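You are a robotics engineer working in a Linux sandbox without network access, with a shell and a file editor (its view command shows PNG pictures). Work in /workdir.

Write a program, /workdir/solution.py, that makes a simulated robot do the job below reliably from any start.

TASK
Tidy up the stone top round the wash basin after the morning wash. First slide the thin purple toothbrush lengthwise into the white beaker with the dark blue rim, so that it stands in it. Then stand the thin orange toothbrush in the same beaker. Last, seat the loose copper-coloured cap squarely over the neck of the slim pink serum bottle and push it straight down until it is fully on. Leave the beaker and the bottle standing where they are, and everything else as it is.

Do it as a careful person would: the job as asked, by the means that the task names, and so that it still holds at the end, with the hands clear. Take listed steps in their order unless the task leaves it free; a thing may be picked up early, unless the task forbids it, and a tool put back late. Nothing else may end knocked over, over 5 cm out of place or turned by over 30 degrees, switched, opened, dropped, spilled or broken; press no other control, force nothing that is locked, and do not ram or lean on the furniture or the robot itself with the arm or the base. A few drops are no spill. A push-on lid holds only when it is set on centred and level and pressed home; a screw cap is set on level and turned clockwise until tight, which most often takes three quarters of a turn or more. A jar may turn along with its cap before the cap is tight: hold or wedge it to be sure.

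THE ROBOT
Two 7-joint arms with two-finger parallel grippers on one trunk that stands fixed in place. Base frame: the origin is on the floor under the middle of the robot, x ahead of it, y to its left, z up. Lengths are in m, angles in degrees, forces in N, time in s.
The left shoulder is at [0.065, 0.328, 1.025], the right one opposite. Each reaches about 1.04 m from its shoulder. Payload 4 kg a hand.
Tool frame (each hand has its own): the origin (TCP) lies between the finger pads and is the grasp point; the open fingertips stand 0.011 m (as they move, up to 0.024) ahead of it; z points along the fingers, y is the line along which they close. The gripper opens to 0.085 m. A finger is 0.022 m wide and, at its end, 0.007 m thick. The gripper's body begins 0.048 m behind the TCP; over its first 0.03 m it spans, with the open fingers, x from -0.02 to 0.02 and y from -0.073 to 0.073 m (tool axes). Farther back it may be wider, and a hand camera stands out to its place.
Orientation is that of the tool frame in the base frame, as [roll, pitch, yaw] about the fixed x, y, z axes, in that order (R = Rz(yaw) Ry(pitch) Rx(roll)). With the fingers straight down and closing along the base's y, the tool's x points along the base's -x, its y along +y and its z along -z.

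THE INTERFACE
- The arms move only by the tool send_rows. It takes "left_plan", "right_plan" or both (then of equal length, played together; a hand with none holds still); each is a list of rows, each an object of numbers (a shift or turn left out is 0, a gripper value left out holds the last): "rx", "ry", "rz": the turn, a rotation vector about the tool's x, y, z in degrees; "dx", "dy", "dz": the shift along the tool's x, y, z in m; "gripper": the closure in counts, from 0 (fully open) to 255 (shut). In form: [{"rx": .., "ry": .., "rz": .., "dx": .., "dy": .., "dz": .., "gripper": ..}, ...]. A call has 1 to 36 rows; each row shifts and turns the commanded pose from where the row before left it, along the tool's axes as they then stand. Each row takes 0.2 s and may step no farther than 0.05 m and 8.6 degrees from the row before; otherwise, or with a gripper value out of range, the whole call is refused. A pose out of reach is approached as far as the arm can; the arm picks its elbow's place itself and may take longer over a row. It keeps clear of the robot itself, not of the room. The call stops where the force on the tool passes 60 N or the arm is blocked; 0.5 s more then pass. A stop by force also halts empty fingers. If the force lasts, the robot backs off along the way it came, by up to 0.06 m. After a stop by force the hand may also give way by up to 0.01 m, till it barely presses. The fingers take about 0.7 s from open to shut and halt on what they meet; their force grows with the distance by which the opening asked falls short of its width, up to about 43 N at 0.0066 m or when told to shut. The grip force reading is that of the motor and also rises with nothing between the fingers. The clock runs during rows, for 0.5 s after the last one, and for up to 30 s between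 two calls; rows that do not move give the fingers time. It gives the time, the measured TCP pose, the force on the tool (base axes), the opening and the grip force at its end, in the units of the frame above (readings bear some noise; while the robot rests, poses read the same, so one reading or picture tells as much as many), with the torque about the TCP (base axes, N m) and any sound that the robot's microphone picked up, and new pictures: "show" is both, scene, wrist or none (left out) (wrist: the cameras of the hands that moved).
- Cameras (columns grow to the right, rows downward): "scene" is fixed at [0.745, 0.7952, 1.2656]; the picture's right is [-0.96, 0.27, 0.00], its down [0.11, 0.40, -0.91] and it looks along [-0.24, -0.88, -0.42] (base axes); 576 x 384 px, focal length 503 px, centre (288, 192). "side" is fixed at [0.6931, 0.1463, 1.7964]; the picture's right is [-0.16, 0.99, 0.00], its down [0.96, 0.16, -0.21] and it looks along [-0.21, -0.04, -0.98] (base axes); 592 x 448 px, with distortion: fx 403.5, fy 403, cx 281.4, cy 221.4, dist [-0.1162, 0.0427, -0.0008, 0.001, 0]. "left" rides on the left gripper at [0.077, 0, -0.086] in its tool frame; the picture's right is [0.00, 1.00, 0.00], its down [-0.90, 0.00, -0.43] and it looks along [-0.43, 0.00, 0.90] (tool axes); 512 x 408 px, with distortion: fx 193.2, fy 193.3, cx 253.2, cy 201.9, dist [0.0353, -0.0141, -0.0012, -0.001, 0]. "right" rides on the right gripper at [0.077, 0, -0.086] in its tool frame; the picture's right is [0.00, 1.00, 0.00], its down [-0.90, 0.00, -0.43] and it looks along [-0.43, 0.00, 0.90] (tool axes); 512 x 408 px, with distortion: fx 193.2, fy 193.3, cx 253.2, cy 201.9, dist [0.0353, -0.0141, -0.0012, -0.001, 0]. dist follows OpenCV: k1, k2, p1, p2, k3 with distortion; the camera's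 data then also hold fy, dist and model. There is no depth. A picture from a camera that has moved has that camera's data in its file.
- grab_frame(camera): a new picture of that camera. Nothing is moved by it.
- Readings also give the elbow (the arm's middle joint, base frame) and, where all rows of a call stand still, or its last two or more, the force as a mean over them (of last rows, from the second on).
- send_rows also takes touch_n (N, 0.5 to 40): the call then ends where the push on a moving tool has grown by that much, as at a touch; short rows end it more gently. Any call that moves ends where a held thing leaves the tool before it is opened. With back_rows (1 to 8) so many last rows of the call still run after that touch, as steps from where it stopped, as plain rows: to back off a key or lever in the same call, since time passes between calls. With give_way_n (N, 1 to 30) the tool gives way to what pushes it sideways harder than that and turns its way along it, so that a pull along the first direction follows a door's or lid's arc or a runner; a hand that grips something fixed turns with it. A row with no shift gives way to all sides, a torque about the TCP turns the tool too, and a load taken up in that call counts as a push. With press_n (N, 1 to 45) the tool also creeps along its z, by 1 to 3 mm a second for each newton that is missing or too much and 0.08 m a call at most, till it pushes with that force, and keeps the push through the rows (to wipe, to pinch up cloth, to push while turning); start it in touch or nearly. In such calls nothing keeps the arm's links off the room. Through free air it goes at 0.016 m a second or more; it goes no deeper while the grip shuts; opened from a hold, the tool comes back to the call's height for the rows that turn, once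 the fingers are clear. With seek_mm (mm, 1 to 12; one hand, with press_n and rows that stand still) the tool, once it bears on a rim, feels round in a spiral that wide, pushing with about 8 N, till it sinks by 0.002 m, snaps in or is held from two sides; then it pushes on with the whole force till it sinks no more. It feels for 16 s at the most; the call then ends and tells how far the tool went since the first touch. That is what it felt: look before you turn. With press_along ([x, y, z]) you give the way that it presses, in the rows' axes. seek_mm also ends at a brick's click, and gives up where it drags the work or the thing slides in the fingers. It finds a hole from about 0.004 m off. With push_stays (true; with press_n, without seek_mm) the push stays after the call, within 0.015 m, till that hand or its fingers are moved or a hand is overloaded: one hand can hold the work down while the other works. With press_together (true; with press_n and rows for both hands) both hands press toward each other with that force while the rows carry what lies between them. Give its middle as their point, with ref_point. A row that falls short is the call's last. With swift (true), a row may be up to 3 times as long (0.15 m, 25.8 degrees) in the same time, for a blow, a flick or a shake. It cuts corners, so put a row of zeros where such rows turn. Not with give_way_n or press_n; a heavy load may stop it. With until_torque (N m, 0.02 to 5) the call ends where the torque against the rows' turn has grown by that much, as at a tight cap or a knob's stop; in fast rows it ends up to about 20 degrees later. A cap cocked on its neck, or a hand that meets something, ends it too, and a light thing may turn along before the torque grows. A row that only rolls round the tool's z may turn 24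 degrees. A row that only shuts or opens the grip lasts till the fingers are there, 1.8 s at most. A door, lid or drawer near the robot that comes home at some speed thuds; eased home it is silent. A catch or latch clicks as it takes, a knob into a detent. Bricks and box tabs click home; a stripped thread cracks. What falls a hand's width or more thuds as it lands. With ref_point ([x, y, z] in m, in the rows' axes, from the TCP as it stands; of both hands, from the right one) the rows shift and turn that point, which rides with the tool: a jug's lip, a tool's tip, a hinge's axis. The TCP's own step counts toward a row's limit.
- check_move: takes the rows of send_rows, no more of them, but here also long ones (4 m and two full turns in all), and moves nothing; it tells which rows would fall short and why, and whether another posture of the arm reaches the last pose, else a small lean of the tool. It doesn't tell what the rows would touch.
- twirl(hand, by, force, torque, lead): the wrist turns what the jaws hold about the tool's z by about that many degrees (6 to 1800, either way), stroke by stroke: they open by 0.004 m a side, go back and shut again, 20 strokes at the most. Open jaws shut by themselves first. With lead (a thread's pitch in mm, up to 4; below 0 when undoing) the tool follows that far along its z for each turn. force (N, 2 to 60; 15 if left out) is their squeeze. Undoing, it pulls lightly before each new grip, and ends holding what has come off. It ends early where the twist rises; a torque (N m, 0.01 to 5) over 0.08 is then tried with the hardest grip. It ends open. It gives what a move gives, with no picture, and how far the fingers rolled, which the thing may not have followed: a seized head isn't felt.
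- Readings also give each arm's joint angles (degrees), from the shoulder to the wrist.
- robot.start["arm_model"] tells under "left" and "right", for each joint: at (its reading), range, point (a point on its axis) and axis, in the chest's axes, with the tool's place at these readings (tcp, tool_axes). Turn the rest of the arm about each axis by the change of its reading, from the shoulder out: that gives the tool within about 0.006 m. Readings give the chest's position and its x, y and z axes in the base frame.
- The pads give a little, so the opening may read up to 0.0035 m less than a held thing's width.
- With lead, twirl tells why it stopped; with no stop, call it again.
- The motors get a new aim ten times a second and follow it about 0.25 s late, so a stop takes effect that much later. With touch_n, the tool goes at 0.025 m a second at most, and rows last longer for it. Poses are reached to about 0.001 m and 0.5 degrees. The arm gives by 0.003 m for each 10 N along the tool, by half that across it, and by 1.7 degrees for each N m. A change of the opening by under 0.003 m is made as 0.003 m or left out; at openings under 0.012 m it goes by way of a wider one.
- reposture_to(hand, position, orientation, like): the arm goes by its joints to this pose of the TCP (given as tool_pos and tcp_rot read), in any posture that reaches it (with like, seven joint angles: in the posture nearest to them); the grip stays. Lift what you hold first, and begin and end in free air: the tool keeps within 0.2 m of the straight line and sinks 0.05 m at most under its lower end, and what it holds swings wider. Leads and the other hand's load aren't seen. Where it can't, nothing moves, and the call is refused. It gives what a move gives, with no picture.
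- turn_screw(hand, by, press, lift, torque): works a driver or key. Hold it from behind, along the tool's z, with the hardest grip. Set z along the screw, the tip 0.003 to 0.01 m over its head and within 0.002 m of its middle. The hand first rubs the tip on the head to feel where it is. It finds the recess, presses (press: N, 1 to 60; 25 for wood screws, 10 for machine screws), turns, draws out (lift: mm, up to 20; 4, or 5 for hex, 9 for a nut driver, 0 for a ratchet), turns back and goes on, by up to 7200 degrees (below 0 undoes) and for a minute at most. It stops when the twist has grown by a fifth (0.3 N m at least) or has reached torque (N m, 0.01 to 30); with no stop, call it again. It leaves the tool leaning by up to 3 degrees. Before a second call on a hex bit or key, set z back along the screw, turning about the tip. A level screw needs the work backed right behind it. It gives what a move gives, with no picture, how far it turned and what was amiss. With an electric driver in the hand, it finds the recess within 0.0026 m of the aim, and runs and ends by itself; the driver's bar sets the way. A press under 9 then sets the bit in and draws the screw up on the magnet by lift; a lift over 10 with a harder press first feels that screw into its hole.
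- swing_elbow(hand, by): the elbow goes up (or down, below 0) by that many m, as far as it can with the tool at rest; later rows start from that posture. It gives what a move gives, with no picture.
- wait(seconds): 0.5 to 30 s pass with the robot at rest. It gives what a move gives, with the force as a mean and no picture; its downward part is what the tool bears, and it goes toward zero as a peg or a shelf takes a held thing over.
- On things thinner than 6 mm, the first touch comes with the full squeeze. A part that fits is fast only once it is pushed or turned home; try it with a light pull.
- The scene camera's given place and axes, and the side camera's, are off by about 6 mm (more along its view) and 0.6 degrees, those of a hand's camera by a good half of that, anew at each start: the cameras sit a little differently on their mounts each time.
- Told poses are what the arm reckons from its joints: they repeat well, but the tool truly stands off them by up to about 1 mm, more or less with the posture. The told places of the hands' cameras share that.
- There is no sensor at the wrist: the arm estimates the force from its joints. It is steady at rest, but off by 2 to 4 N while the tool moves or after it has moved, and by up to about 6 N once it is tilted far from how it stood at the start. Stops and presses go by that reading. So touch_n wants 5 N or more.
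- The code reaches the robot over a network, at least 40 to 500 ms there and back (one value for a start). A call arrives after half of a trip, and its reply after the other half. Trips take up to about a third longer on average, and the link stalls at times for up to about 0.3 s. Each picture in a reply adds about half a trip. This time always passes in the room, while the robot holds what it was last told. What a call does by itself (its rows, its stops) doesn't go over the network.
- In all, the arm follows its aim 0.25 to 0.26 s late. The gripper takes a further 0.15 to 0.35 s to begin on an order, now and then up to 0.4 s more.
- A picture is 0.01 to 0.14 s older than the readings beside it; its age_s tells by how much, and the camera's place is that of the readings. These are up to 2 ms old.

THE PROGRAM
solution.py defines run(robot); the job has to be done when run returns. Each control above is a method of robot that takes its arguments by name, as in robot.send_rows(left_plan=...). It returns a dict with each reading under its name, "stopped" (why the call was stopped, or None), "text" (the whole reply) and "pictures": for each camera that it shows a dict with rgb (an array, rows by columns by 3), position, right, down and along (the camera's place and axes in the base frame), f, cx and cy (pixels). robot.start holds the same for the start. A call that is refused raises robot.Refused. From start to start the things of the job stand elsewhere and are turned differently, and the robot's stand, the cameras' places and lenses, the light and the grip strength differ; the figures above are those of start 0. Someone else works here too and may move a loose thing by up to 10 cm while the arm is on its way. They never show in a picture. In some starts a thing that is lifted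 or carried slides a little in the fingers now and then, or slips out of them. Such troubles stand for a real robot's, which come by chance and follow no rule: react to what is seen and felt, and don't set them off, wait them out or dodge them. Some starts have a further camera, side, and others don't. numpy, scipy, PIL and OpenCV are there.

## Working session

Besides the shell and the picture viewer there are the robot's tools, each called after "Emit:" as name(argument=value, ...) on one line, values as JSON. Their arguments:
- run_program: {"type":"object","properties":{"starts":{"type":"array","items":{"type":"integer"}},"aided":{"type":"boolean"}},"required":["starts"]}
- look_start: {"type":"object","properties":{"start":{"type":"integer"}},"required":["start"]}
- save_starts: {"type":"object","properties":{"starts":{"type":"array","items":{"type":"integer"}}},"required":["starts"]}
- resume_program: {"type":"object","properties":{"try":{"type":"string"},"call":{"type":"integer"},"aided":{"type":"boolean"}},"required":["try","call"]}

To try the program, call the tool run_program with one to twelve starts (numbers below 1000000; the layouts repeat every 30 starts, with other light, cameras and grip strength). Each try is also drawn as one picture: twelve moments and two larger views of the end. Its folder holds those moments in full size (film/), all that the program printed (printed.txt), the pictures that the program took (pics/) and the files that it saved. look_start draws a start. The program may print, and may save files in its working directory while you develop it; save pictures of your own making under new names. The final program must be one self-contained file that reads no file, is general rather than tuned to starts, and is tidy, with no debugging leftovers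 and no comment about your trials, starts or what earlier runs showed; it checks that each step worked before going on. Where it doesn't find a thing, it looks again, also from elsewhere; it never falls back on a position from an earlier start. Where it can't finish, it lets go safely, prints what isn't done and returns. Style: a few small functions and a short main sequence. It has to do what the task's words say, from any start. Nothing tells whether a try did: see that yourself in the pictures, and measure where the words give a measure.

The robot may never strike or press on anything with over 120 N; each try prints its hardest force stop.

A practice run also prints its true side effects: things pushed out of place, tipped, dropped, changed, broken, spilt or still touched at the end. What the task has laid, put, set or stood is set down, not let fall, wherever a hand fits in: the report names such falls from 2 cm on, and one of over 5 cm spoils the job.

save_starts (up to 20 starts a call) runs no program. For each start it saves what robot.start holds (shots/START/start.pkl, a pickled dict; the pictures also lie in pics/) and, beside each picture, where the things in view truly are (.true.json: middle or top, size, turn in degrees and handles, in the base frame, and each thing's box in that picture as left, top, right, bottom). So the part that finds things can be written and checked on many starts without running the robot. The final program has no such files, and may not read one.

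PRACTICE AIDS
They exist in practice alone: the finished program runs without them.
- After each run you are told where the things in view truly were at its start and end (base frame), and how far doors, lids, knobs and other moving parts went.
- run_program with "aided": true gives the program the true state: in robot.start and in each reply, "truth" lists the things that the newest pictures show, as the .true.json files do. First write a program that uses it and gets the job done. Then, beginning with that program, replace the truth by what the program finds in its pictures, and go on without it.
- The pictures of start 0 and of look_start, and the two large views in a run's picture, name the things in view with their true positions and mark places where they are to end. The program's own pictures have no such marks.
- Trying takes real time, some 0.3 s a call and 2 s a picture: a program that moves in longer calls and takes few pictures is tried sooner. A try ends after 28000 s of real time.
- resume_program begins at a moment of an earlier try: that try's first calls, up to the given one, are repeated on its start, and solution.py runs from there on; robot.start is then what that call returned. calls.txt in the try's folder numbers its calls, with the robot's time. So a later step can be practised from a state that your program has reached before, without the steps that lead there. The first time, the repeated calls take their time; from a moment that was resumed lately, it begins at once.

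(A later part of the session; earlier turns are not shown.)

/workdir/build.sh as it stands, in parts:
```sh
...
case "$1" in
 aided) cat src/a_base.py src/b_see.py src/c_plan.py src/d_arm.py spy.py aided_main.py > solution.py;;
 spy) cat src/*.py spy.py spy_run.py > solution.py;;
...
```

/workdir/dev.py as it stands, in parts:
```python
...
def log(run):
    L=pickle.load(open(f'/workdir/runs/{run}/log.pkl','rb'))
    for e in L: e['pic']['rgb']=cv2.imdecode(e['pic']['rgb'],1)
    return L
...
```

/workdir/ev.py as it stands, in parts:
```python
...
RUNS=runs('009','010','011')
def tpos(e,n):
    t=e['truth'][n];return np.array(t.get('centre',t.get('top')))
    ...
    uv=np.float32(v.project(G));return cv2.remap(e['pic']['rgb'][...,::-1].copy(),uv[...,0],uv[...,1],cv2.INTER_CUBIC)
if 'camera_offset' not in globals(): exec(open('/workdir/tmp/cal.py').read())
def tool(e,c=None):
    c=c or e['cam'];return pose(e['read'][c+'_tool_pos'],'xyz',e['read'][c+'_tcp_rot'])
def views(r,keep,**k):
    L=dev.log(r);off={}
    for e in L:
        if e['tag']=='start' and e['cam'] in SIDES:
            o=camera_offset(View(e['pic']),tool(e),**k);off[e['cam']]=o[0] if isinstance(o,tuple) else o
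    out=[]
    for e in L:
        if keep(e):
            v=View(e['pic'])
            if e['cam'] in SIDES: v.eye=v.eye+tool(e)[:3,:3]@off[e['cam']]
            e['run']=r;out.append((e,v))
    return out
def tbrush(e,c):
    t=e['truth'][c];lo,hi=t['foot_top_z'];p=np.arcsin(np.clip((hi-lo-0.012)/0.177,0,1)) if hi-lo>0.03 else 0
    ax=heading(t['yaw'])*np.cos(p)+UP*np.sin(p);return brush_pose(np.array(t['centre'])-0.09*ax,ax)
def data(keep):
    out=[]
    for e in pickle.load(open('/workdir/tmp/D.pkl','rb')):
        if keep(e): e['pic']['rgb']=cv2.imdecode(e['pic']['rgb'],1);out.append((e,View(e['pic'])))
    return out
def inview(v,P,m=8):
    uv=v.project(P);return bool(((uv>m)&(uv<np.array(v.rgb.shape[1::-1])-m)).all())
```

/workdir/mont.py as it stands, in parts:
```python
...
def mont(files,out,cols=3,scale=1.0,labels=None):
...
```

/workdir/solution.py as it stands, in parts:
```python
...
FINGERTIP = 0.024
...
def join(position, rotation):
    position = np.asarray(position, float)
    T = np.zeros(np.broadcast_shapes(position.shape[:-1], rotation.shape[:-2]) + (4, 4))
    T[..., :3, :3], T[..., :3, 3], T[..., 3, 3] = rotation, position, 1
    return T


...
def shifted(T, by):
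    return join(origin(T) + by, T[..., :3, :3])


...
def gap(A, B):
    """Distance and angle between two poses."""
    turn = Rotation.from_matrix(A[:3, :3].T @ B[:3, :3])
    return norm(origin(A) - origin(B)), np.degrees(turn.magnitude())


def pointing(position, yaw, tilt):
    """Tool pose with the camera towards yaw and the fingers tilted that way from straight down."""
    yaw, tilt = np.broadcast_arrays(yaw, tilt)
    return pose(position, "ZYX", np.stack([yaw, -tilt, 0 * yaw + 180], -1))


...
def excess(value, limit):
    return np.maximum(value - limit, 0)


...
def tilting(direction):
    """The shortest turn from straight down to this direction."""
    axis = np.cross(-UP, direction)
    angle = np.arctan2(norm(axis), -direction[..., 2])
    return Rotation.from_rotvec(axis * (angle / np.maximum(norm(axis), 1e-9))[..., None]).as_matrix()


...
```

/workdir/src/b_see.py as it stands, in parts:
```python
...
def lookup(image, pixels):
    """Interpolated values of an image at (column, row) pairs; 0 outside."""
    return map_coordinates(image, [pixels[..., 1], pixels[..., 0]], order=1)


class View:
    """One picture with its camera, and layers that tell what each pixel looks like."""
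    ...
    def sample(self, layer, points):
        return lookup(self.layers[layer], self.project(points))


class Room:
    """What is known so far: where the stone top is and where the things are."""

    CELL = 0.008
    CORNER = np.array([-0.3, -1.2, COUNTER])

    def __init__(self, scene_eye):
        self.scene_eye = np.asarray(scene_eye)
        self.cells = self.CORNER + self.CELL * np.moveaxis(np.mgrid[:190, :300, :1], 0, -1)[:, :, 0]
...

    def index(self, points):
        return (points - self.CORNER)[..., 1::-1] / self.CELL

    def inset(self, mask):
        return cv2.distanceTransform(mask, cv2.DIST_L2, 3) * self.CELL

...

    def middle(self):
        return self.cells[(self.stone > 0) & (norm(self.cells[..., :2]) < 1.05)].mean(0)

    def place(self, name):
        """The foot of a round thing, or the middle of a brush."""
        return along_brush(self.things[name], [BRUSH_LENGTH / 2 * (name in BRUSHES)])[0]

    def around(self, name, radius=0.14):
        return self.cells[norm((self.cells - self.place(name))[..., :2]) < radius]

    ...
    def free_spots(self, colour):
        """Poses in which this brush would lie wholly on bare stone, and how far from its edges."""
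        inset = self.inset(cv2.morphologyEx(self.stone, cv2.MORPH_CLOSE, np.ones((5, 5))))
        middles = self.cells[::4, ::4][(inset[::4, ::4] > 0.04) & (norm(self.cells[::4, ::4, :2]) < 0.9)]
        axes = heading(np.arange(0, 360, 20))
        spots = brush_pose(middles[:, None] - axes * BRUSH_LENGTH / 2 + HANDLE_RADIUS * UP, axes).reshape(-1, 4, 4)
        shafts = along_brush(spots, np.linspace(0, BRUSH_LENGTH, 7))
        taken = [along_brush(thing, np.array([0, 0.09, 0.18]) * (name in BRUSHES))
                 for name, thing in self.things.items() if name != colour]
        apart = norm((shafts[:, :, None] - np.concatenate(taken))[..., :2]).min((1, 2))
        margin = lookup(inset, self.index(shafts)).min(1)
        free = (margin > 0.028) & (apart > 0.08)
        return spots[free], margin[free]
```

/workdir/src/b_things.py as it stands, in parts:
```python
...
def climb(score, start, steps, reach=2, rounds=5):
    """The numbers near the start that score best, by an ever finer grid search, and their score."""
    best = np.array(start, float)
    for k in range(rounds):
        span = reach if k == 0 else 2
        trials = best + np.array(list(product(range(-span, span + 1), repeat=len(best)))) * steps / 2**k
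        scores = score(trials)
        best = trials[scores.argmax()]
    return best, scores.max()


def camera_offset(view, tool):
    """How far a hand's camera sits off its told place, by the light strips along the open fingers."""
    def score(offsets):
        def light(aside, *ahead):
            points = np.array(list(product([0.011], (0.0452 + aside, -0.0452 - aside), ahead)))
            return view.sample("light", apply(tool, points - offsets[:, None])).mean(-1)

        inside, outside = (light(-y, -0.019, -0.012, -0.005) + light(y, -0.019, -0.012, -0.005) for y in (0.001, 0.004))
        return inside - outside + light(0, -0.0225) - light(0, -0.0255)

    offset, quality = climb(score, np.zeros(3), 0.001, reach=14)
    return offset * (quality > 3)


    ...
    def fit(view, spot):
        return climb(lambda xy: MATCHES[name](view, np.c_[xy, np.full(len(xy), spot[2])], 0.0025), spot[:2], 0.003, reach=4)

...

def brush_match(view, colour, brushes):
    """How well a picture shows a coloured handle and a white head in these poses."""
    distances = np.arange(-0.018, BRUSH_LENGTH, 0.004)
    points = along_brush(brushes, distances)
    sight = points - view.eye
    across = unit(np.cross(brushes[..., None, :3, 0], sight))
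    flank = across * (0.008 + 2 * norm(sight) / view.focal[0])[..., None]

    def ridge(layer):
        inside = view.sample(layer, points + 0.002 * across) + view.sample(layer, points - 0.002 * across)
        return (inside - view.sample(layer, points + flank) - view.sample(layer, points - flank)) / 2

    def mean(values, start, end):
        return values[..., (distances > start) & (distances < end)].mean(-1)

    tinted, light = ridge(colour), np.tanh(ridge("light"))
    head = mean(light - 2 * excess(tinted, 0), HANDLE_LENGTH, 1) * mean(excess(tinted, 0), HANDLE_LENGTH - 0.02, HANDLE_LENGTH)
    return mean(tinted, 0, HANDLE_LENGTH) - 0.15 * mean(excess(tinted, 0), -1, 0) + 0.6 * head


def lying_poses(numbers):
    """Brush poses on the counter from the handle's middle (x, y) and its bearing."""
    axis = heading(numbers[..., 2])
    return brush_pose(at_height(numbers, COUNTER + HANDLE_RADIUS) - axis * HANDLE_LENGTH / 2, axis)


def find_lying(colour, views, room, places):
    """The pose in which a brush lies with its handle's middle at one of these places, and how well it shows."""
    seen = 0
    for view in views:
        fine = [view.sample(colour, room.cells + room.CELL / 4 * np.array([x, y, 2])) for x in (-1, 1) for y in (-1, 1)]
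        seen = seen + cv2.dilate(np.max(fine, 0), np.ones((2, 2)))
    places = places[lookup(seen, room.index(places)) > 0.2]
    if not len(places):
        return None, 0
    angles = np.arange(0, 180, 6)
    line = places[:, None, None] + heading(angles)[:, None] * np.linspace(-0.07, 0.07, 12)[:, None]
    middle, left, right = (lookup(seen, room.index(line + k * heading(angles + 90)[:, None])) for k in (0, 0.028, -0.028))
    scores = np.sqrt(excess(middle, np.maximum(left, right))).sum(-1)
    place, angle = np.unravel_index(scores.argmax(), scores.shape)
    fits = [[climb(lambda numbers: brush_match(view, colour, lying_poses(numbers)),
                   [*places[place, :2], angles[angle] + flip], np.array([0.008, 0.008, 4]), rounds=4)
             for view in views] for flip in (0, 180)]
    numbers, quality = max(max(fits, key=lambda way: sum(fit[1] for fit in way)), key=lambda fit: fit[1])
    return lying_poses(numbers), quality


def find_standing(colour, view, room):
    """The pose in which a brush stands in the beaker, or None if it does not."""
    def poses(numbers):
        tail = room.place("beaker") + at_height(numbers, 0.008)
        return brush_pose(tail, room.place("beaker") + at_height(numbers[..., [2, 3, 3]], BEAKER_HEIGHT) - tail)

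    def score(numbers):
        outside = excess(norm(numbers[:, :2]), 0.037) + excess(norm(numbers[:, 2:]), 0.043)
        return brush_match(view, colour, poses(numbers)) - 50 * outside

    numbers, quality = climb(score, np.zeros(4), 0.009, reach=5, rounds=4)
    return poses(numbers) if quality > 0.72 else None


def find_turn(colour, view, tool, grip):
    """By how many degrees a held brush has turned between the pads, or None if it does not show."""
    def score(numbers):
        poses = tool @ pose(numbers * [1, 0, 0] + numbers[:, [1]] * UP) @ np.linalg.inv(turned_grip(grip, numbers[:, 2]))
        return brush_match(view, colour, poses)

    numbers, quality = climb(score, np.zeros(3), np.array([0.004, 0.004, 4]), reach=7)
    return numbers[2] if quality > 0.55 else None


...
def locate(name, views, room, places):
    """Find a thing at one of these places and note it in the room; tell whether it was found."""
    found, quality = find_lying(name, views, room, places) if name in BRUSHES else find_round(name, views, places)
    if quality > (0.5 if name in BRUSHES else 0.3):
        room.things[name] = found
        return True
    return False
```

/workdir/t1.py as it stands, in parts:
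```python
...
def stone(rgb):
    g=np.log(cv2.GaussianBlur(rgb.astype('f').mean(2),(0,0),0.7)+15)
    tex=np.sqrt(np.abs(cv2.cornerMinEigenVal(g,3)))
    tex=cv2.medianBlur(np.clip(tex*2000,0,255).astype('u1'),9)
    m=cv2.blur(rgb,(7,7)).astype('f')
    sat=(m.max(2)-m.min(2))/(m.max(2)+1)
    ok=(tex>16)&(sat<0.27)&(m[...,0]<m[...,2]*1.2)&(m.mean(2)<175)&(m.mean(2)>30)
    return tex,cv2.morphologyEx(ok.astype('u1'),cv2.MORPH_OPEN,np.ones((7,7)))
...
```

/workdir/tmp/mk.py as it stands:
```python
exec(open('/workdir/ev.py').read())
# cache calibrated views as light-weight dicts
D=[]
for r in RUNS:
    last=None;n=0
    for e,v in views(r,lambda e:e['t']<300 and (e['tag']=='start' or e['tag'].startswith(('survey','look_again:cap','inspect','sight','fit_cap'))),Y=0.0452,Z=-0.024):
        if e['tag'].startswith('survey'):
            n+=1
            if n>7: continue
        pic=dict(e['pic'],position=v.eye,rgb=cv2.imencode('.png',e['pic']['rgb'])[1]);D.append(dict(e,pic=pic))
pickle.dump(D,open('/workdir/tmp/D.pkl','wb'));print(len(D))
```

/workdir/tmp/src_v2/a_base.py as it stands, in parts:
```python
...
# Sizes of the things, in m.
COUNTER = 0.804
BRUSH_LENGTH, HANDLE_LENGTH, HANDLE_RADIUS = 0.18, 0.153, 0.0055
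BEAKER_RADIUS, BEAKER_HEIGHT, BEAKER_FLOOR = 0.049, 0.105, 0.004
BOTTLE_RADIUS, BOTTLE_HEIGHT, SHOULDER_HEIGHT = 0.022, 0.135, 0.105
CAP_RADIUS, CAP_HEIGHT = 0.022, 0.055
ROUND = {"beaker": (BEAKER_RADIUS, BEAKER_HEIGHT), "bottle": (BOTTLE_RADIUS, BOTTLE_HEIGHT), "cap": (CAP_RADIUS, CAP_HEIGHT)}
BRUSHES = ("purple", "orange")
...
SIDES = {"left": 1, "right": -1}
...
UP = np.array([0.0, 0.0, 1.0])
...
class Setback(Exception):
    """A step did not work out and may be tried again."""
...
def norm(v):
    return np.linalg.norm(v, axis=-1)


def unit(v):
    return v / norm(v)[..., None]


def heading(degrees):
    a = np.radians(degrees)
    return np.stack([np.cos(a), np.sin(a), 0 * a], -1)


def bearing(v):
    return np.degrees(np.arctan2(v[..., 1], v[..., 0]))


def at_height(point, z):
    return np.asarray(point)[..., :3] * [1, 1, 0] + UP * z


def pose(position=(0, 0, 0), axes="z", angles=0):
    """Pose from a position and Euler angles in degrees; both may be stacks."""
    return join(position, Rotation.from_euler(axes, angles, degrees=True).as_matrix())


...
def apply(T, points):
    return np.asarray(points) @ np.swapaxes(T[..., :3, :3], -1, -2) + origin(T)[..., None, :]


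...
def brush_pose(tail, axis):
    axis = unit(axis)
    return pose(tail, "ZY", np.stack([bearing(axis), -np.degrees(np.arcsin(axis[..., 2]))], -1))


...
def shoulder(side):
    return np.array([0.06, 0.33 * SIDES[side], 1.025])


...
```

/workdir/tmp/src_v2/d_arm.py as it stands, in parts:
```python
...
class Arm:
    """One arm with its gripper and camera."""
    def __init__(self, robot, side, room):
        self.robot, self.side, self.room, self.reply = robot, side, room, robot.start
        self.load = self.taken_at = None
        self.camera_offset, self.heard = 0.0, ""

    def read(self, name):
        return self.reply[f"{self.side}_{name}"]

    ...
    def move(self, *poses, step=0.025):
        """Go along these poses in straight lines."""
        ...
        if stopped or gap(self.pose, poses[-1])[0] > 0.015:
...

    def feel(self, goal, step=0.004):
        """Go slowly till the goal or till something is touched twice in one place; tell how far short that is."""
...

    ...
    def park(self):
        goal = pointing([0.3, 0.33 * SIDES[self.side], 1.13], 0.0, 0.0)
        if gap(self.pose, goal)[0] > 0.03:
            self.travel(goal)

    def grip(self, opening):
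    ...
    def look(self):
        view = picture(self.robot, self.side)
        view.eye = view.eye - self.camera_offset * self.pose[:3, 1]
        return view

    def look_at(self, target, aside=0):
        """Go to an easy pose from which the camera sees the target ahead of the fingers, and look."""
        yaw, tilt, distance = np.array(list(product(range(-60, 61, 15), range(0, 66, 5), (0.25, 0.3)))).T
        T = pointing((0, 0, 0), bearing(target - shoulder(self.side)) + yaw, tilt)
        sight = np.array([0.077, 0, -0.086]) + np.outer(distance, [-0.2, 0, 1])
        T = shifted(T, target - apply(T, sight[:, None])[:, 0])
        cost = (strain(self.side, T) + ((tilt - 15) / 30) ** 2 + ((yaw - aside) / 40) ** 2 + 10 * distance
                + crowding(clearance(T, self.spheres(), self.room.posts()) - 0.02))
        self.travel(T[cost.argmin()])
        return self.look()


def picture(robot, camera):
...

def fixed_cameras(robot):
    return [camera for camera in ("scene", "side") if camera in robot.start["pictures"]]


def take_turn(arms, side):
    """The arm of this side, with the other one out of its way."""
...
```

```bash
cd /workdir && python3 - <<'E'
p='src/a_base.py';s=open(p).read()
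s=s.replace("COUNTER = 0.804\n","COUNTER, BASIN_DEPTH = 0.804, 0.158\n")
open(p,'w').write(s)

p='src/b_see.py';s=open(p).read()
a=s.index('class Room:');b=s.index('    def index(self')
s=s[:a]+'''def largest_patch(mask):
    count, labels, stats, _ = cv2.connectedComponentsWithStats(np.uint8(mask))
    return np.uint8(labels == 1 + stats[1:, cv2.CC_STAT_AREA].argmax()) if count > 1 else np.uint8(mask)


class Room:
    """What is known so far: the shape of the stone top and its basin, and where the things are."""

    CELL = 0.008
    CORNER = np.array([-0.3, -1.2, COUNTER])
    GRID = CORNER + CELL * np.moveaxis(np.mgrid[:190, :300, :1], 0, -1)[:, :, 0]

    def __init__(self, pictures):
        self.scene_eye = np.asarray(pictures["scene"]["position"])
        self.views = [View(shot) for shot in pictures.values()]
        self.things, self.standing, self.capped = {}, set(), False

    def map_top(self):
        """Map the speckled stone and the bowl in it. All that lies between the robot and stone is open to the arms."""
        votes = sum(view.sample("stone", self.GRID) * (unit(view.eye - self.GRID)[..., 2] > 0.4) for view in self.views)
        self.stone = largest_patch(cv2.morphologyEx(np.uint8(votes > min(1.2, 0.6 * votes.max())), cv2.MORPH_OPEN, np.ones((4, 4))))
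        if not self.stone.any():
            raise Setback("the stone top is not in view")
        border = cv2.findContours(self.stone, cv2.RETR_EXTERNAL, cv2.CHAIN_APPROX_NONE)[0][0]
        hull = cv2.fillConvexPoly(np.zeros_like(self.stone), cv2.convexHull(border), 1)
        near = np.min([norm(self.GRID - shoulder(side)) for side in SIDES], 0) < 0.95
        bowl = self.inset(largest_patch(near * self.inset(hull - self.stone) > 0.02))
        self.cells = self.GRID - UP * BASIN_DEPTH * np.sqrt(1 - (1 - bowl / max(bowl.max(), 0.1)) ** 2)[..., None]
        self.top = self.cells[near & (cv2.dilate(hull, np.ones((5, 5))) > 0)]
        self.middle = self.GRID[near & (self.stone > 0)].mean(0)
        free = np.uint8(norm(self.GRID[..., :2]) < 0.4)
        for side, point in product(SIDES, border[:, 0].tolist()):
            cv2.line(free, np.int32(self.index(shoulder(side))).tolist(), point, 1, 2)
        self.open = self.inset(free) - self.inset(1 - free)

'''+s[b:]
s=s.replace('''    def middle(self):
        return self.cells[(self.stone > 0) & (norm(self.cells[..., :2]) < 1.05)].mean(0)
''','''    def floor(self, points):
        return COUNTER + lookup(self.cells[..., 2] - COUNTER, self.index(points))
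''')
s=s.replace('''    def around(self, name, radius=0.14):
        return self.cells[norm((self.cells - self.place(name))[..., :2]) < radius]''','''    def around(self, name):
        return self.cells[norm((self.cells - self.place(name))[..., :2]) < 0.14]''')
s=s.replace("middles = self.cells[::4, ::4][(inset[::4, ::4] > 0.04) & (norm(self.cells[::4, ::4, :2]) < 0.9)]","middles = self.GRID[::4, ::4][(inset[::4, ::4] > 0.04) & (norm(self.GRID[::4, ::4, :2]) < 0.9)]")
open(p,'w').write(s)

p='src/b_things.py';s=open(p).read()
a=s.index('def camera_offset');b=s.index('def brush_match')
s=s[:a]+'''def find_mount(view, tool):
    """Where in the tool frame a hand's camera truly sits, by the light strips along the open fingers."""
    edges = [(0.0468 + s * 0.0027, z, s, 0) for s in (-1, 1) for z in (-0.019, -0.012, -0.005)] + [(0.0468, -0.026, 0, -1)] * 2
    y, z, dy, dz = np.array(edges + [(-y, z, -dy, dz) for y, z, dy, dz in edges]).T
    points, outward = np.c_[0 * y + 0.011, y, z], 0.0014 * np.c_[0 * y, dy, dz]

    def score(offsets):
        inside, outside = (view.sample("light", apply(tool, points + s * outward - offsets[:, None])) for s in (-1, 1))
        return np.tanh(inside - outside).mean(-1)

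    offset, quality = climb(score, np.zeros(3), 0.001, reach=17)
    return apply(np.linalg.inv(tool), [view.eye])[0] + offset * (quality > 0.7)


WAYS = heading(np.arange(0, 360, 15))


def ring(view, layer, centres, radius):
    return view.sample(layer, centres[:, None] + radius * WAYS)


def outline(view, layer, tops, radius, depth):
    """How sharply a layer ends at the outline of an upright round thing with its top at these places."""
    top = tops[:, None] + radius * WAYS
    foot = view.eye + (top - depth * UP - view.eye) * (view.eye[2] - top[..., 2:]) / (view.eye[2] - top[..., 2:] + depth)
    edge = np.where(((top - foot) * WAYS).sum(-1, keepdims=True) > 0, top, foot)
    return np.tanh(view.sample(layer, edge - 0.003 * WAYS) - view.sample(layer, edge + 0.003 * WAYS)).mean(-1)


def beaker_match(view, feet):
    """A white lip, a dark band just under it, and a white wall under that."""
    tops = feet + BEAKER_HEIGHT * UP
    outer = ((view.eye - tops) @ WAYS.T > BEAKER_RADIUS)[..., None]
    lip = ring(view, "light", tops, 0.045)
    band = ring(view, "light", tops - 0.01 * UP, np.where(outer, 0.047, 0.0425))
    wall = ring(view, "light", tops - 0.026 * UP, np.where(outer, 0.045, 0.04))
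    return np.tanh(2 * (np.minimum(lip, wall) - band)).mean(-1) + 0.6 * outline(view, "light", tops, BEAKER_RADIUS, 0.08)


def bottle_match(view, feet):
    """A pink body, and on top a pink ring round a dark hole."""
    shoulders, tops = feet + SHOULDER_HEIGHT * UP, feet + BOTTLE_HEIGHT * UP
    hole = np.tanh(ring(view, "light", tops, 0.0095) - ring(view, "light", tops, 0.0055)) * ring(view, "pink", tops, 0.0095)
    return 0.6 * outline(view, "pink", shoulders, BOTTLE_RADIUS, SHOULDER_HEIGHT) + 0.6 * hole.mean(-1)


def cap_match(view, feet):
    """A copper disc, black where it mirrors the hand."""
    return outline(view, "copper", feet + CAP_HEIGHT * UP, CAP_RADIUS, 0.02)


MATCHES = {"beaker": beaker_match, "bottle": bottle_match, "cap": cap_match}


def find_round(name, views, places):
    """The pose of a round thing that stands at one of these places, and how well it shows."""
    places = places[places[:, 2] > COUNTER - 0.001]
    if not len(places):
        return None, 0
    places = (places[:, None] + Room.CELL / 4 * np.array(list(product((-1, 1), (-1, 1), [0])))).reshape(-1, 3)
    rough, candidates = np.max([MATCHES[name](view, places) for view in views], 0), []
    for _ in range(8):
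        spot = places[rough.argmax()]
        rough[norm(places - spot) < 0.015] = -1
        candidates.append([climb(lambda feet: MATCHES[name](view, feet), spot, [0.003, 0.003, 0], reach=4) for view in views])
    foot, quality = max(max(candidates, key=lambda fits: sum(fit[1] ** 3 for fit in fits)), key=lambda fit: fit[1])
    return pose(foot), quality


'''+s[b:]
s=s.replace('''        span = reach if k == 0 else 2
        trials = best + np.array(list(product(range(-span, span + 1), repeat=len(best)))) * steps / 2**k
''','''        span = np.arange(-2, 3) if k else np.arange(-reach, reach + 1)
        trials = best + np.array(list(product(*(np.unique(span * step / 2**k) for step in steps))))
''').replace("climb(score, np.zeros(3), 0.001, reach=17)","climb(score, np.zeros(3), [0.001] * 3, reach=17)")
a=s.index('def lying_poses');b=s.index('def find_lying')
s=s[:a]+'''def lying_poses(numbers, room):
    """Poses of a brush on the stone or in the basin, from its handle's middle (x, y) and its bearing."""
    middle, axis = at_height(numbers, 0), heading(numbers[..., 2])
    ends = middle + np.multiply.outer([-HANDLE_LENGTH / 2, BRUSH_LENGTH - HANDLE_LENGTH / 2], axis)
    tail, head = ends + UP * (HANDLE_RADIUS + np.where(room.floor(middle) < COUNTER - 0.05, room.floor(ends), COUNTER))[..., None]
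    return brush_pose(tail, head - tail)


'''+s[b:]
s=s.replace("lying_poses(numbers)),\n","lying_poses(numbers, room)),\n").replace("return lying_poses(numbers), quality","return lying_poses(numbers, room), quality").replace("np.array([0.008, 0.008, 4])","[0.008, 0.008, 4]")
a=s.index('def find_standing');b=s.index('def find_turn')
s=s[:a]+'''def find_standing(colour, view, room):
    """The pose in which a brush stands in the beaker, tail at the wall and leaning on the rim; None if it does not."""
    def poses(angles):
        tail = 0.033 * heading(angles[..., 0] + angles[..., 1]) + 0.009 * UP
        return brush_pose(room.place("beaker") + tail, 0.035 * heading(angles[..., 0]) + BEAKER_HEIGHT * UP - tail)

    angles, quality = climb(lambda angles: brush_match(view, colour, poses(angles)), [0, 180], [4, 2.5], reach=45, rounds=3)
    return poses(angles) if quality > 0.6 else None


'''+s[b:]
s=s.replace("np.array([0.004, 0.004, 4])","[0.004, 0.004, 4]").replace("(0.5 if name in BRUSHES else 0.3)","(0.5 if name in BRUSHES else 0.38)")
open(p,'w').write(s)
E
python3 - <<'E'
s=open('/workdir/ev.py').read()
a=s.index("if 'camera_offset' not in");b=s.index('def tool(');s=s[:a]+s[b:]
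a=s.index('def views(');b=s.index('def tbrush')
s=s[:a]+'''def views(r,keep):
    L=dev.log(r);off={e['cam']:find_mount(View(e['pic']),tool(e)) for e in L if e['tag']=='start' and e['cam'] in SIDES}
    out=[]
    for e in L:
        if keep(e):
            v=View(e['pic']);v.rgb=e['pic']['rgb']
            if e['cam'] in SIDES: v.eye=apply(tool(e),[off[e['cam']]])[0]
            e['run']=r;out.append((e,v))
    return out
'''+s[b:]
s=s.replace("v.rgb.shape","v.layers['light'].shape")
open('/workdir/ev.py','w').write(s)
E
sed -i '/self.rgb = rgb/d' src/b_see.py
sed -i "s/,Y=0.0452,Z=-0.024//; s/'survey','look_again:cap',/'survey','look_again',/" tmp/mk.py; python3 tmp/mk.py
cat > tmp/e12.py <<'E'
exec(open('/workdir/ev.py').read())
ims=[];lab=[]
for r in RUNS[int(sys.argv[1])::2]:
    D=data(lambda e:e['run']==r and (e['tag']=='start' or e['tag'].startswith('survey')))
    room=Room({e['cam']:e['pic'] for e,v in D if e['tag']=='start'});room.map_top();m0=room.middle
    S=[(e,v) for e,v in D if e['tag']!='start'][:2];room.views+=[v for e,v in S];room.map_top();t=time.time()
    out=[]
    for n in(*ROUND,*BRUSHES):
        T,q=find_lying(n,[v for e,v in S],room,room.top) if n in BRUSHES else find_round(n,[v for e,v in S],room.top)
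        if T is None or n not in S[1][0]['truth']: out.append((n,None));continue
        room.things[n]=T;out.append((n[:3],round(float(q),2),int(norm((room.place(n)-tpos(S[1][0],n))[:2])*1000)))
    c=room.cells.reshape(-1,3);print(r,(m0[:2]*100).round(),(room.middle[:2]*100).round(),(c[c[:,2]<c[:,2].min()+0.002].mean(0)*1000).round(),out,round(time.time()-t))
    im=np.zeros((190,300,3),np.uint8);im[...,0]=room.stone*120;im[...,2]=(COUNTER-room.cells[...,2])*1600;im[...,1]=(room.open>0)*50
    i=np.int32(room.index(room.top).round());im[i[:,1],i[:,0],1]+=60
    ims.append(im[::-1,::-1].copy());lab.append(r[9:])
mont(ims,f'/workdir/tmp/a{sys.argv[1]}.png',5,1,lab)
E
python3 tmp/e12.py 0 > tmp/o0.txt 2>&1 & python3 tmp/e12.py 1 > tmp/o1.txt 2>&1; wait; cat tmp/o0.txt tmp/o1.txt
```

```text
543
Traceback (most recent call last):
  File "/workdir/tmp/e12.py", line 9, in <module>
    T,q=find_lying(n,[v for e,v in S],room,room.top) if n in BRUSHES else find_round(n,[v for e,v in S],room.top)
        ~~~~~~~~~~^^^^^^^^^^^^^^^^^^^^^^^^^^^^^^^^^^
  File "<string>", line 469, in find_lying
  File "<string>", line 447, in lying_poses
  File "<string>", line 309, in floor
  File "<string>", line 216, in lookup
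RuntimeError: input and output rank must be > 0
Traceback (most recent call last):
  File "/workdir/tmp/e12.py", line 9, in <module>
    T,q=find_lying(n,[v for e,v in S],room,room.top) if n in BRUSHES else find_round(n,[v for e,v in S],room.top)
        ~~~~~~~~~~^^^^^^^^^^^^^^^^^^^^^^^^^^^^^^^^^^
  File "<string>", line 469, in find_lying
  File "<string>", line 447, in lying_poses
  File "<string>", line 309, in floor
  File "<string>", line 216, in lookup
RuntimeError: input and output rank must be > 0
```

View /workdir/tmp/a1.png

```text
The path /workdir/tmp/a1.png does not exist. Please provide a valid path.
```

```bash
cd /workdir && python3 - <<'E'
p='src/b_see.py';s=open(p).read()
s=s.replace("return map_coordinates(image, [pixels[..., 1], pixels[..., 0]], order=1)","return map_coordinates(image, pixels.reshape(-1, 2).T[::-1], order=1).reshape(pixels.shape[:-1])")
open(p,'w').write(s)
E
python3 tmp/e12.py 0 > tmp/o0.txt 2>&1 & python3 tmp/e12.py 1 > tmp/o1.txt 2>&1; wait; cat tmp/o0.txt tmp/o1.txt | tr -d "'" 
```

```text
009_start0 [71. -9.] [ 72. -11.] [764. -77. 647.] [(bea, 0.78, 3), (bot, 0.74, 1), (cap, 0.59, 2), (pur, 1.51, 1), (ora, 1.37, 4)] 2
010_start10 [ 71. -11.] [ 72. -15.] [ 766. -149.  647.] [(bea, 0.91, 9), (bot, 0.8, 4), (cap, 0.57, 41), (pur, 1.44, 1), (ora, 1.53, 7)] 2
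010_start12 [65. 49.] [65. 50.] [686. 482. 647.] [(bea, 0.7, 1), (bot, 0.71, 0), (cap, 0.62, 0), (pur, 1.34, 4), (ora, 1.46, 2)] 2
010_start14 [ 71. -11.] [ 73. -14.] [ 765. -135.  647.] [(bea, 0.83, 1), (bot, 0.76, 0), (cap, 0.56, 1), (pur, 1.43, 1), (ora, 1.51, 1)] 2
010_start4 [71. -9.] [ 72. -14.] [ 771. -143.  647.] [(bea, 0.85, 3), (bot, 0.71, 0), (cap, 0.66, 0), (pur, 1.37, 2), (ora, 1.39, 2)] 2
010_start6 [ 71. -10.] [ 73. -14.] [ 771. -140.  647.] [(bea, 0.74, 1), (bot, 0.73, 1), (cap, 0.69, 2), (pur, 1.43, 2), (ora, 1.44, 2)] 2
010_start8 [71. -7.] [ 73. -10.] [766. -91. 647.] [(bea, 0.93, 3), (bot, 0.63, 2), (cap, 0.63, 0), (pur, 1.45, 3), (ora, 1.48, 2)] 2
011_start15 [73. -7.] [74. -9.] [ 816. -101.  647.] [(bea, 0.94, 2), (bot, 0.81, 1), (cap, 0.64, 2), (pur, 1.49, 2), (ora, 1.49, 2)] 2
011_start17 [66. 47.] [66. 49.] [723. 443. 647.] [(bea, 0.7, 3), (bot, 0.75, 2), (cap, 0.62, 3), (pur, 1.46, 5), (ora, 1.47, 3)] 2
011_start19 [ 71. -15.] [ 72. -16.] [ 763. -141.  647.] [(bea, 0.88, 2), (bot, 0.64, 0), (cap, 0.59, 1), (pur, 1.39, 2), (ora, 1.49, 3)] 2
011_start21 [71. -5.] [73. -9.] [767. -96. 647.] [(bea, 0.77, 4), (bot, 0.83, 1), (cap, 0.68, 3), (pur, 1.4, 2), (ora, 1.42, 3)] 2
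011_start23 [ 69. -14.] [ 72. -14.] [ 769. -138.  647.] [(bea, 0.74, 1), (bot, 0.6, 1), (cap, 0.62, 0), (pur, 1.42, 2), (ora, 1.47, 3)] 2
011_start25 [ 70. -11.] [ 72. -15.] [ 768. -141.  647.] [(bea, 0.69, 1), (bot, 0.84, 0), (cap, 0.63, 1), (pur, 1.49, 3), (ora, 1.49, 2)] 2
009_start1 [ 72. -13.] [ 72. -15.] [ 768. -139.  647.] [(bea, 0.85, 1), (bot, 0.79, 1), (cap, 0.6, 2), (pur, 1.52, 4), (ora, 1.49, 6)] 2
010_start11 [ 72. -12.] [ 73. -14.] [ 767. -143.  647.] [(bea, 0.59, 1), (bot, 0.8, 1), (cap, 0.67, 0), (pur, 1.08, 2), (ora, 1.49, 1)] 2
010_start13 [ 71. -12.] [ 73. -14.] [ 767. -143.  647.] [(bea, 0.96, 3), (bot, 0.7, 3), (cap, 0.68, 1), (pur, 1.29, 0), (ora, 1.47, 3)] 2
010_start2 [63. 48.] [65. 50.] [688. 474. 647.] [(bea, 0.69, 5), (bot, 0.75, 2), (cap, 0.62, 4), (pur, 1.53, 5), (ora, 1.47, 2)] 2
010_start5 [65. 39.] [66. 47.] [722. 438. 647.] [(bea, 0.84, 5), (bot, 0.82, 3), (cap, 0.63, 4), (pur, 1.39, 2), (ora, 1.47, 4)] 2
010_start7 [ 72. -13.] [ 72. -17.] [ 770. -198.  647.] [(bea, 0.75, 2), (bot, 0.72, 1), (cap, 0.66, 2), (pur, 1.52, 4), (ora, 1.42, 3)] 2
010_start9 [65. 49.] [66. 49.] [717. 443. 647.] [(bea, 0.91, 0), (bot, 0.84, 1), (cap, 0.64, 2), (pur, 1.33, 3), (ora, 1.51, 3)] 2
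011_start16 [72. -3.] [73. -4.] [769. -55. 647.] [(bea, 0.79, 4), (bot, 0.79, 2), (cap, 0.61, 5), (pur, 1.4, 3), (ora, 1.44, 4)] 2
011_start18 [73. -8.] [74. -9.] [ 820. -105.  647.] [(bea, 0.79, 4), (bot, 0.73, 0), (cap, 0.59, 1), (pur, 1.2, 4), (ora, 1.44, 2)] 2
011_start20 [ 72. -16.] [ 72. -19.] [ 770. -199.  647.] [(bea, 0.72, 2), (bot, 0.55, 2), (cap, 0.67, 2), (pur, 1.5, 2), (ora, 1.45, 4)] 2
011_start22 [ 72. -12.] [ 73. -14.] [ 768. -148.  647.] [(bea, 0.93, 3), (bot, 0.68, 2), (cap, 0.71, 3), (pur, 1.51, 2), (ora, 1.52, 2)] 2
011_start24 [ 59. -63.] [ 51. -68.] [ 477. -672.  647.] [(bea, 1.04, 5), (bot, 0.9, 0), (cap, 0.68, 1), (pur, 1.38, 3), (ora, 1.49, 1)] 2
011_start26 [73. -7.] [74. -8.] [818. -94. 647.] [(bea, 0.76, 1), (bot, 0.8, 1), (cap, 0.61, 2), (pur, 1.54, 2), (ora, 1.36, 1)] 2
```

View /workdir/tmp/a1.png

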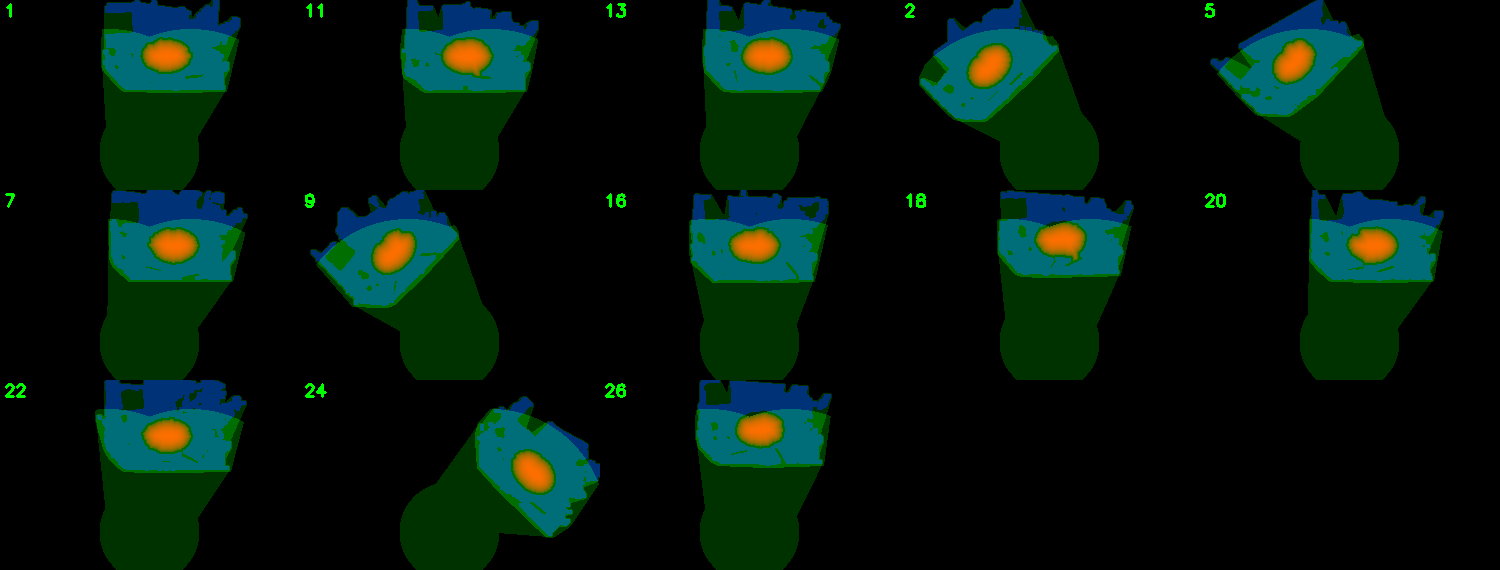

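```bash
cd /workdir && python3 - <<'E'
p='src/b_see.py';s=open(p).read()
a=s.index("        near = np.min(");b=s.index("        self.top = ")
s=s[:a]+'''        near = np.min([norm(self.GRID - shoulder(side)) for side in SIDES], 0) < 1.02
        bowl = self.GRID[largest_patch(near * self.inset(hull - self.stone) > 0.02) > 0, :2]
        outward = norm((self.GRID[..., :2] - bowl.mean(0)) @ np.linalg.cholesky(np.linalg.inv(4 * np.cov(bowl.T))))
        self.cells = self.GRID - UP * BASIN_DEPTH * excess(1, outward**2.8)[..., None] ** (1 / 2.8)
'''+s[b:]
open(p,'w').write(s)

p='src/d_arm.py';s=open(p).read()
s=s.replace('''        self.load = self.taken_at = None
        self.camera_offset, self.heard = 0.0, ""
''','''        self.load, self.taken_at, self.heard = None, None, ""
        self.mount = find_mount(View(robot.start["pictures"][side]), self.pose)
''')
s=s.replace('''        view = picture(self.robot, self.side)
        view.eye = view.eye - self.camera_offset * self.pose[:3, 1]
''','''        view = picture(self.robot, self.side)
        view.eye = apply(self.pose, [self.mount])[0]
''')
s=s.replace('''        goal = pointing([0.3, 0.33 * SIDES[self.side], 1.13], 0.0, 0.0)
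        if gap(self.pose, goal)[0] > 0.03:''','''        """Draw the hand back in front of its shoulder, turned a little towards the counter."""
        yaw = 0.4 * bearing(self.room.middle - shoulder(self.side))
        goal = pointing(at_height(shoulder(self.side) + 0.23 * heading(yaw), 1.13), yaw, 0)
        if gap(self.pose, goal)[0] > 0.04:''')
s=s.replace("sight = np.array([0.077, 0, -0.086]) + np.outer","sight = self.mount + np.outer")
s=s.replace('''def fixed_cameras(robot):
    return [camera for camera in ("scene", "side") if camera in robot.start["pictures"]]


''','')
open(p,'w').write(s)
E
cat src/[a-d]*.py > solution.py && cat >> solution.py <<'E'

def run(robot):
    room=Room(robot.start["pictures"]);room.map_top()
    arms={s:Arm(robot,s,room) for s in SIDES};arm=take_turn(arms,'right');arm.grip(0)
    c=np.array([0.764,-0.077,0])
    for dx,dy in[(0,0.02),(0,0.045),(0,0.07),(0,0.095),(0,0.12),(-0.04,0.03),(-0.07,0.03),(0.04,0.03)]:
        tip=c+[dx,dy,0.74];R=tilting(unit(np.array([0.22,0,-1])))@pointing((0,0,0),-80,0)[:3,:3]
        T=join(tip-FINGERTIP*R[:,2],R)
        (arm.travel if dy==0.02 else arm.move)(T);s=arm.feel(shifted(T,-0.11*UP))
        print(dx,dy,s,apply(arm.pose,[[0,0,FINGERTIP]])[0].round(4),arm.read('contact_force'));arm.move(T)
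E
```

```text
(no output)
```

Emit:
run_program(starts=[0], aided=true)

```text
start 0: the program ran to its end; ended at 106 s after 40 calls; force stops 0; side effects: none; picture: runs/012_start0/film.png
truly, at the start (base frame, m): toothbrush middle [0.625, 0.152, 0.812], turned -2.0 degrees; white beaker top [0.801, 0.227, 0.808], turned -81.0 degrees; toothbrush middle [0.509, -0.111, 0.812], turned -96.0 degrees; serum bottle middle [0.678, 0.222, 0.871], turned -158.0 degrees; serum cap middle [0.651, 0.3, 0.831], turned -90.0 degrees
truly, at the end (base frame, m): toothbrush middle [0.625, 0.152, 0.812], turned -2.0 degrees; white beaker top [0.801, 0.227, 0.808], turned -81.0 degrees; toothbrush middle [0.509, -0.111, 0.812], turned -96.0 degrees; serum bottle middle [0.678, 0.222, 0.871], turned -158.0 degrees; basin tap lever middle [0.989, -0.083, 0.9], turned to -0.0 degrees (shut 0.0, open 25.0); toothbrush beaker middle [0.801, 0.227, 0.857], turned -81.0 degrees; serum cap middle [0.651, 0.3, 0.831], turned -90.0 degrees; soap dish middle [0.994, 0.279, 0.825], turned -90.0 degrees; soap bar middle [0.994, 0.279, 0.824], turned -90.0 degrees; silicone soap mat middle [1.006, 0.275, 0.806], turned -86.0 degrees; herbal rinse bottle middle [1.072, -0.304, 0.911], turned -75.0 degrees; vanity left door middle [0.523, -0.005, 0.454], turned to 0.0 degrees (shut 0.0, open 100.0); round perfume bottle middle [0.828, -0.472, 0.835], turned -90.0 degrees; round perfume cap middle [0.828, -0.472, 0.863], turned -90.0 degrees
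truly, parts that move: basin tap lever turns from 0 (shut) to 25 (open) degrees: -0 at the start, -0 to -0 on the way, -0 at the end; vanity left door turns from 0 (shut) to 100 (open) degrees: 0 at the start, 0 to 0 on the way, 0 at the end
0 0.02 0.018143155107798483 [ 0.7646 -0.0554  0.648 ] [-0.5, 0.3, 0.0]
0 0.045 0.01807886649716942 [ 0.7647 -0.0323  0.648 ] [-0.5, 0.0, 0.8]
0 0.07 0.028594543870465103 [ 0.7649 -0.0058  0.6586] [-0.2, 0.1, 0.1]
0 0.095 0.041584898371823956 [0.7643 0.0166 0.6716] [-0.4, -0.8, 0.5]
0 0.12 0.05856240436474044 [0.7637 0.0426 0.6885] [-0.7, -0.6, 1.1]
-0.04 0.03 0.021517224936744843 [ 0.726  -0.0488  0.6514] [1.4, -0.3, 1.3]
-0.07 0.03 0.07159023931327875 [ 0.6992 -0.0482  0.7013] [0.3, -1.0, -0.7]
0.04 0.03 0.018338147296909482 [ 0.8054 -0.0482  0.6483] [-1.3, 0.7, -0.7]
```

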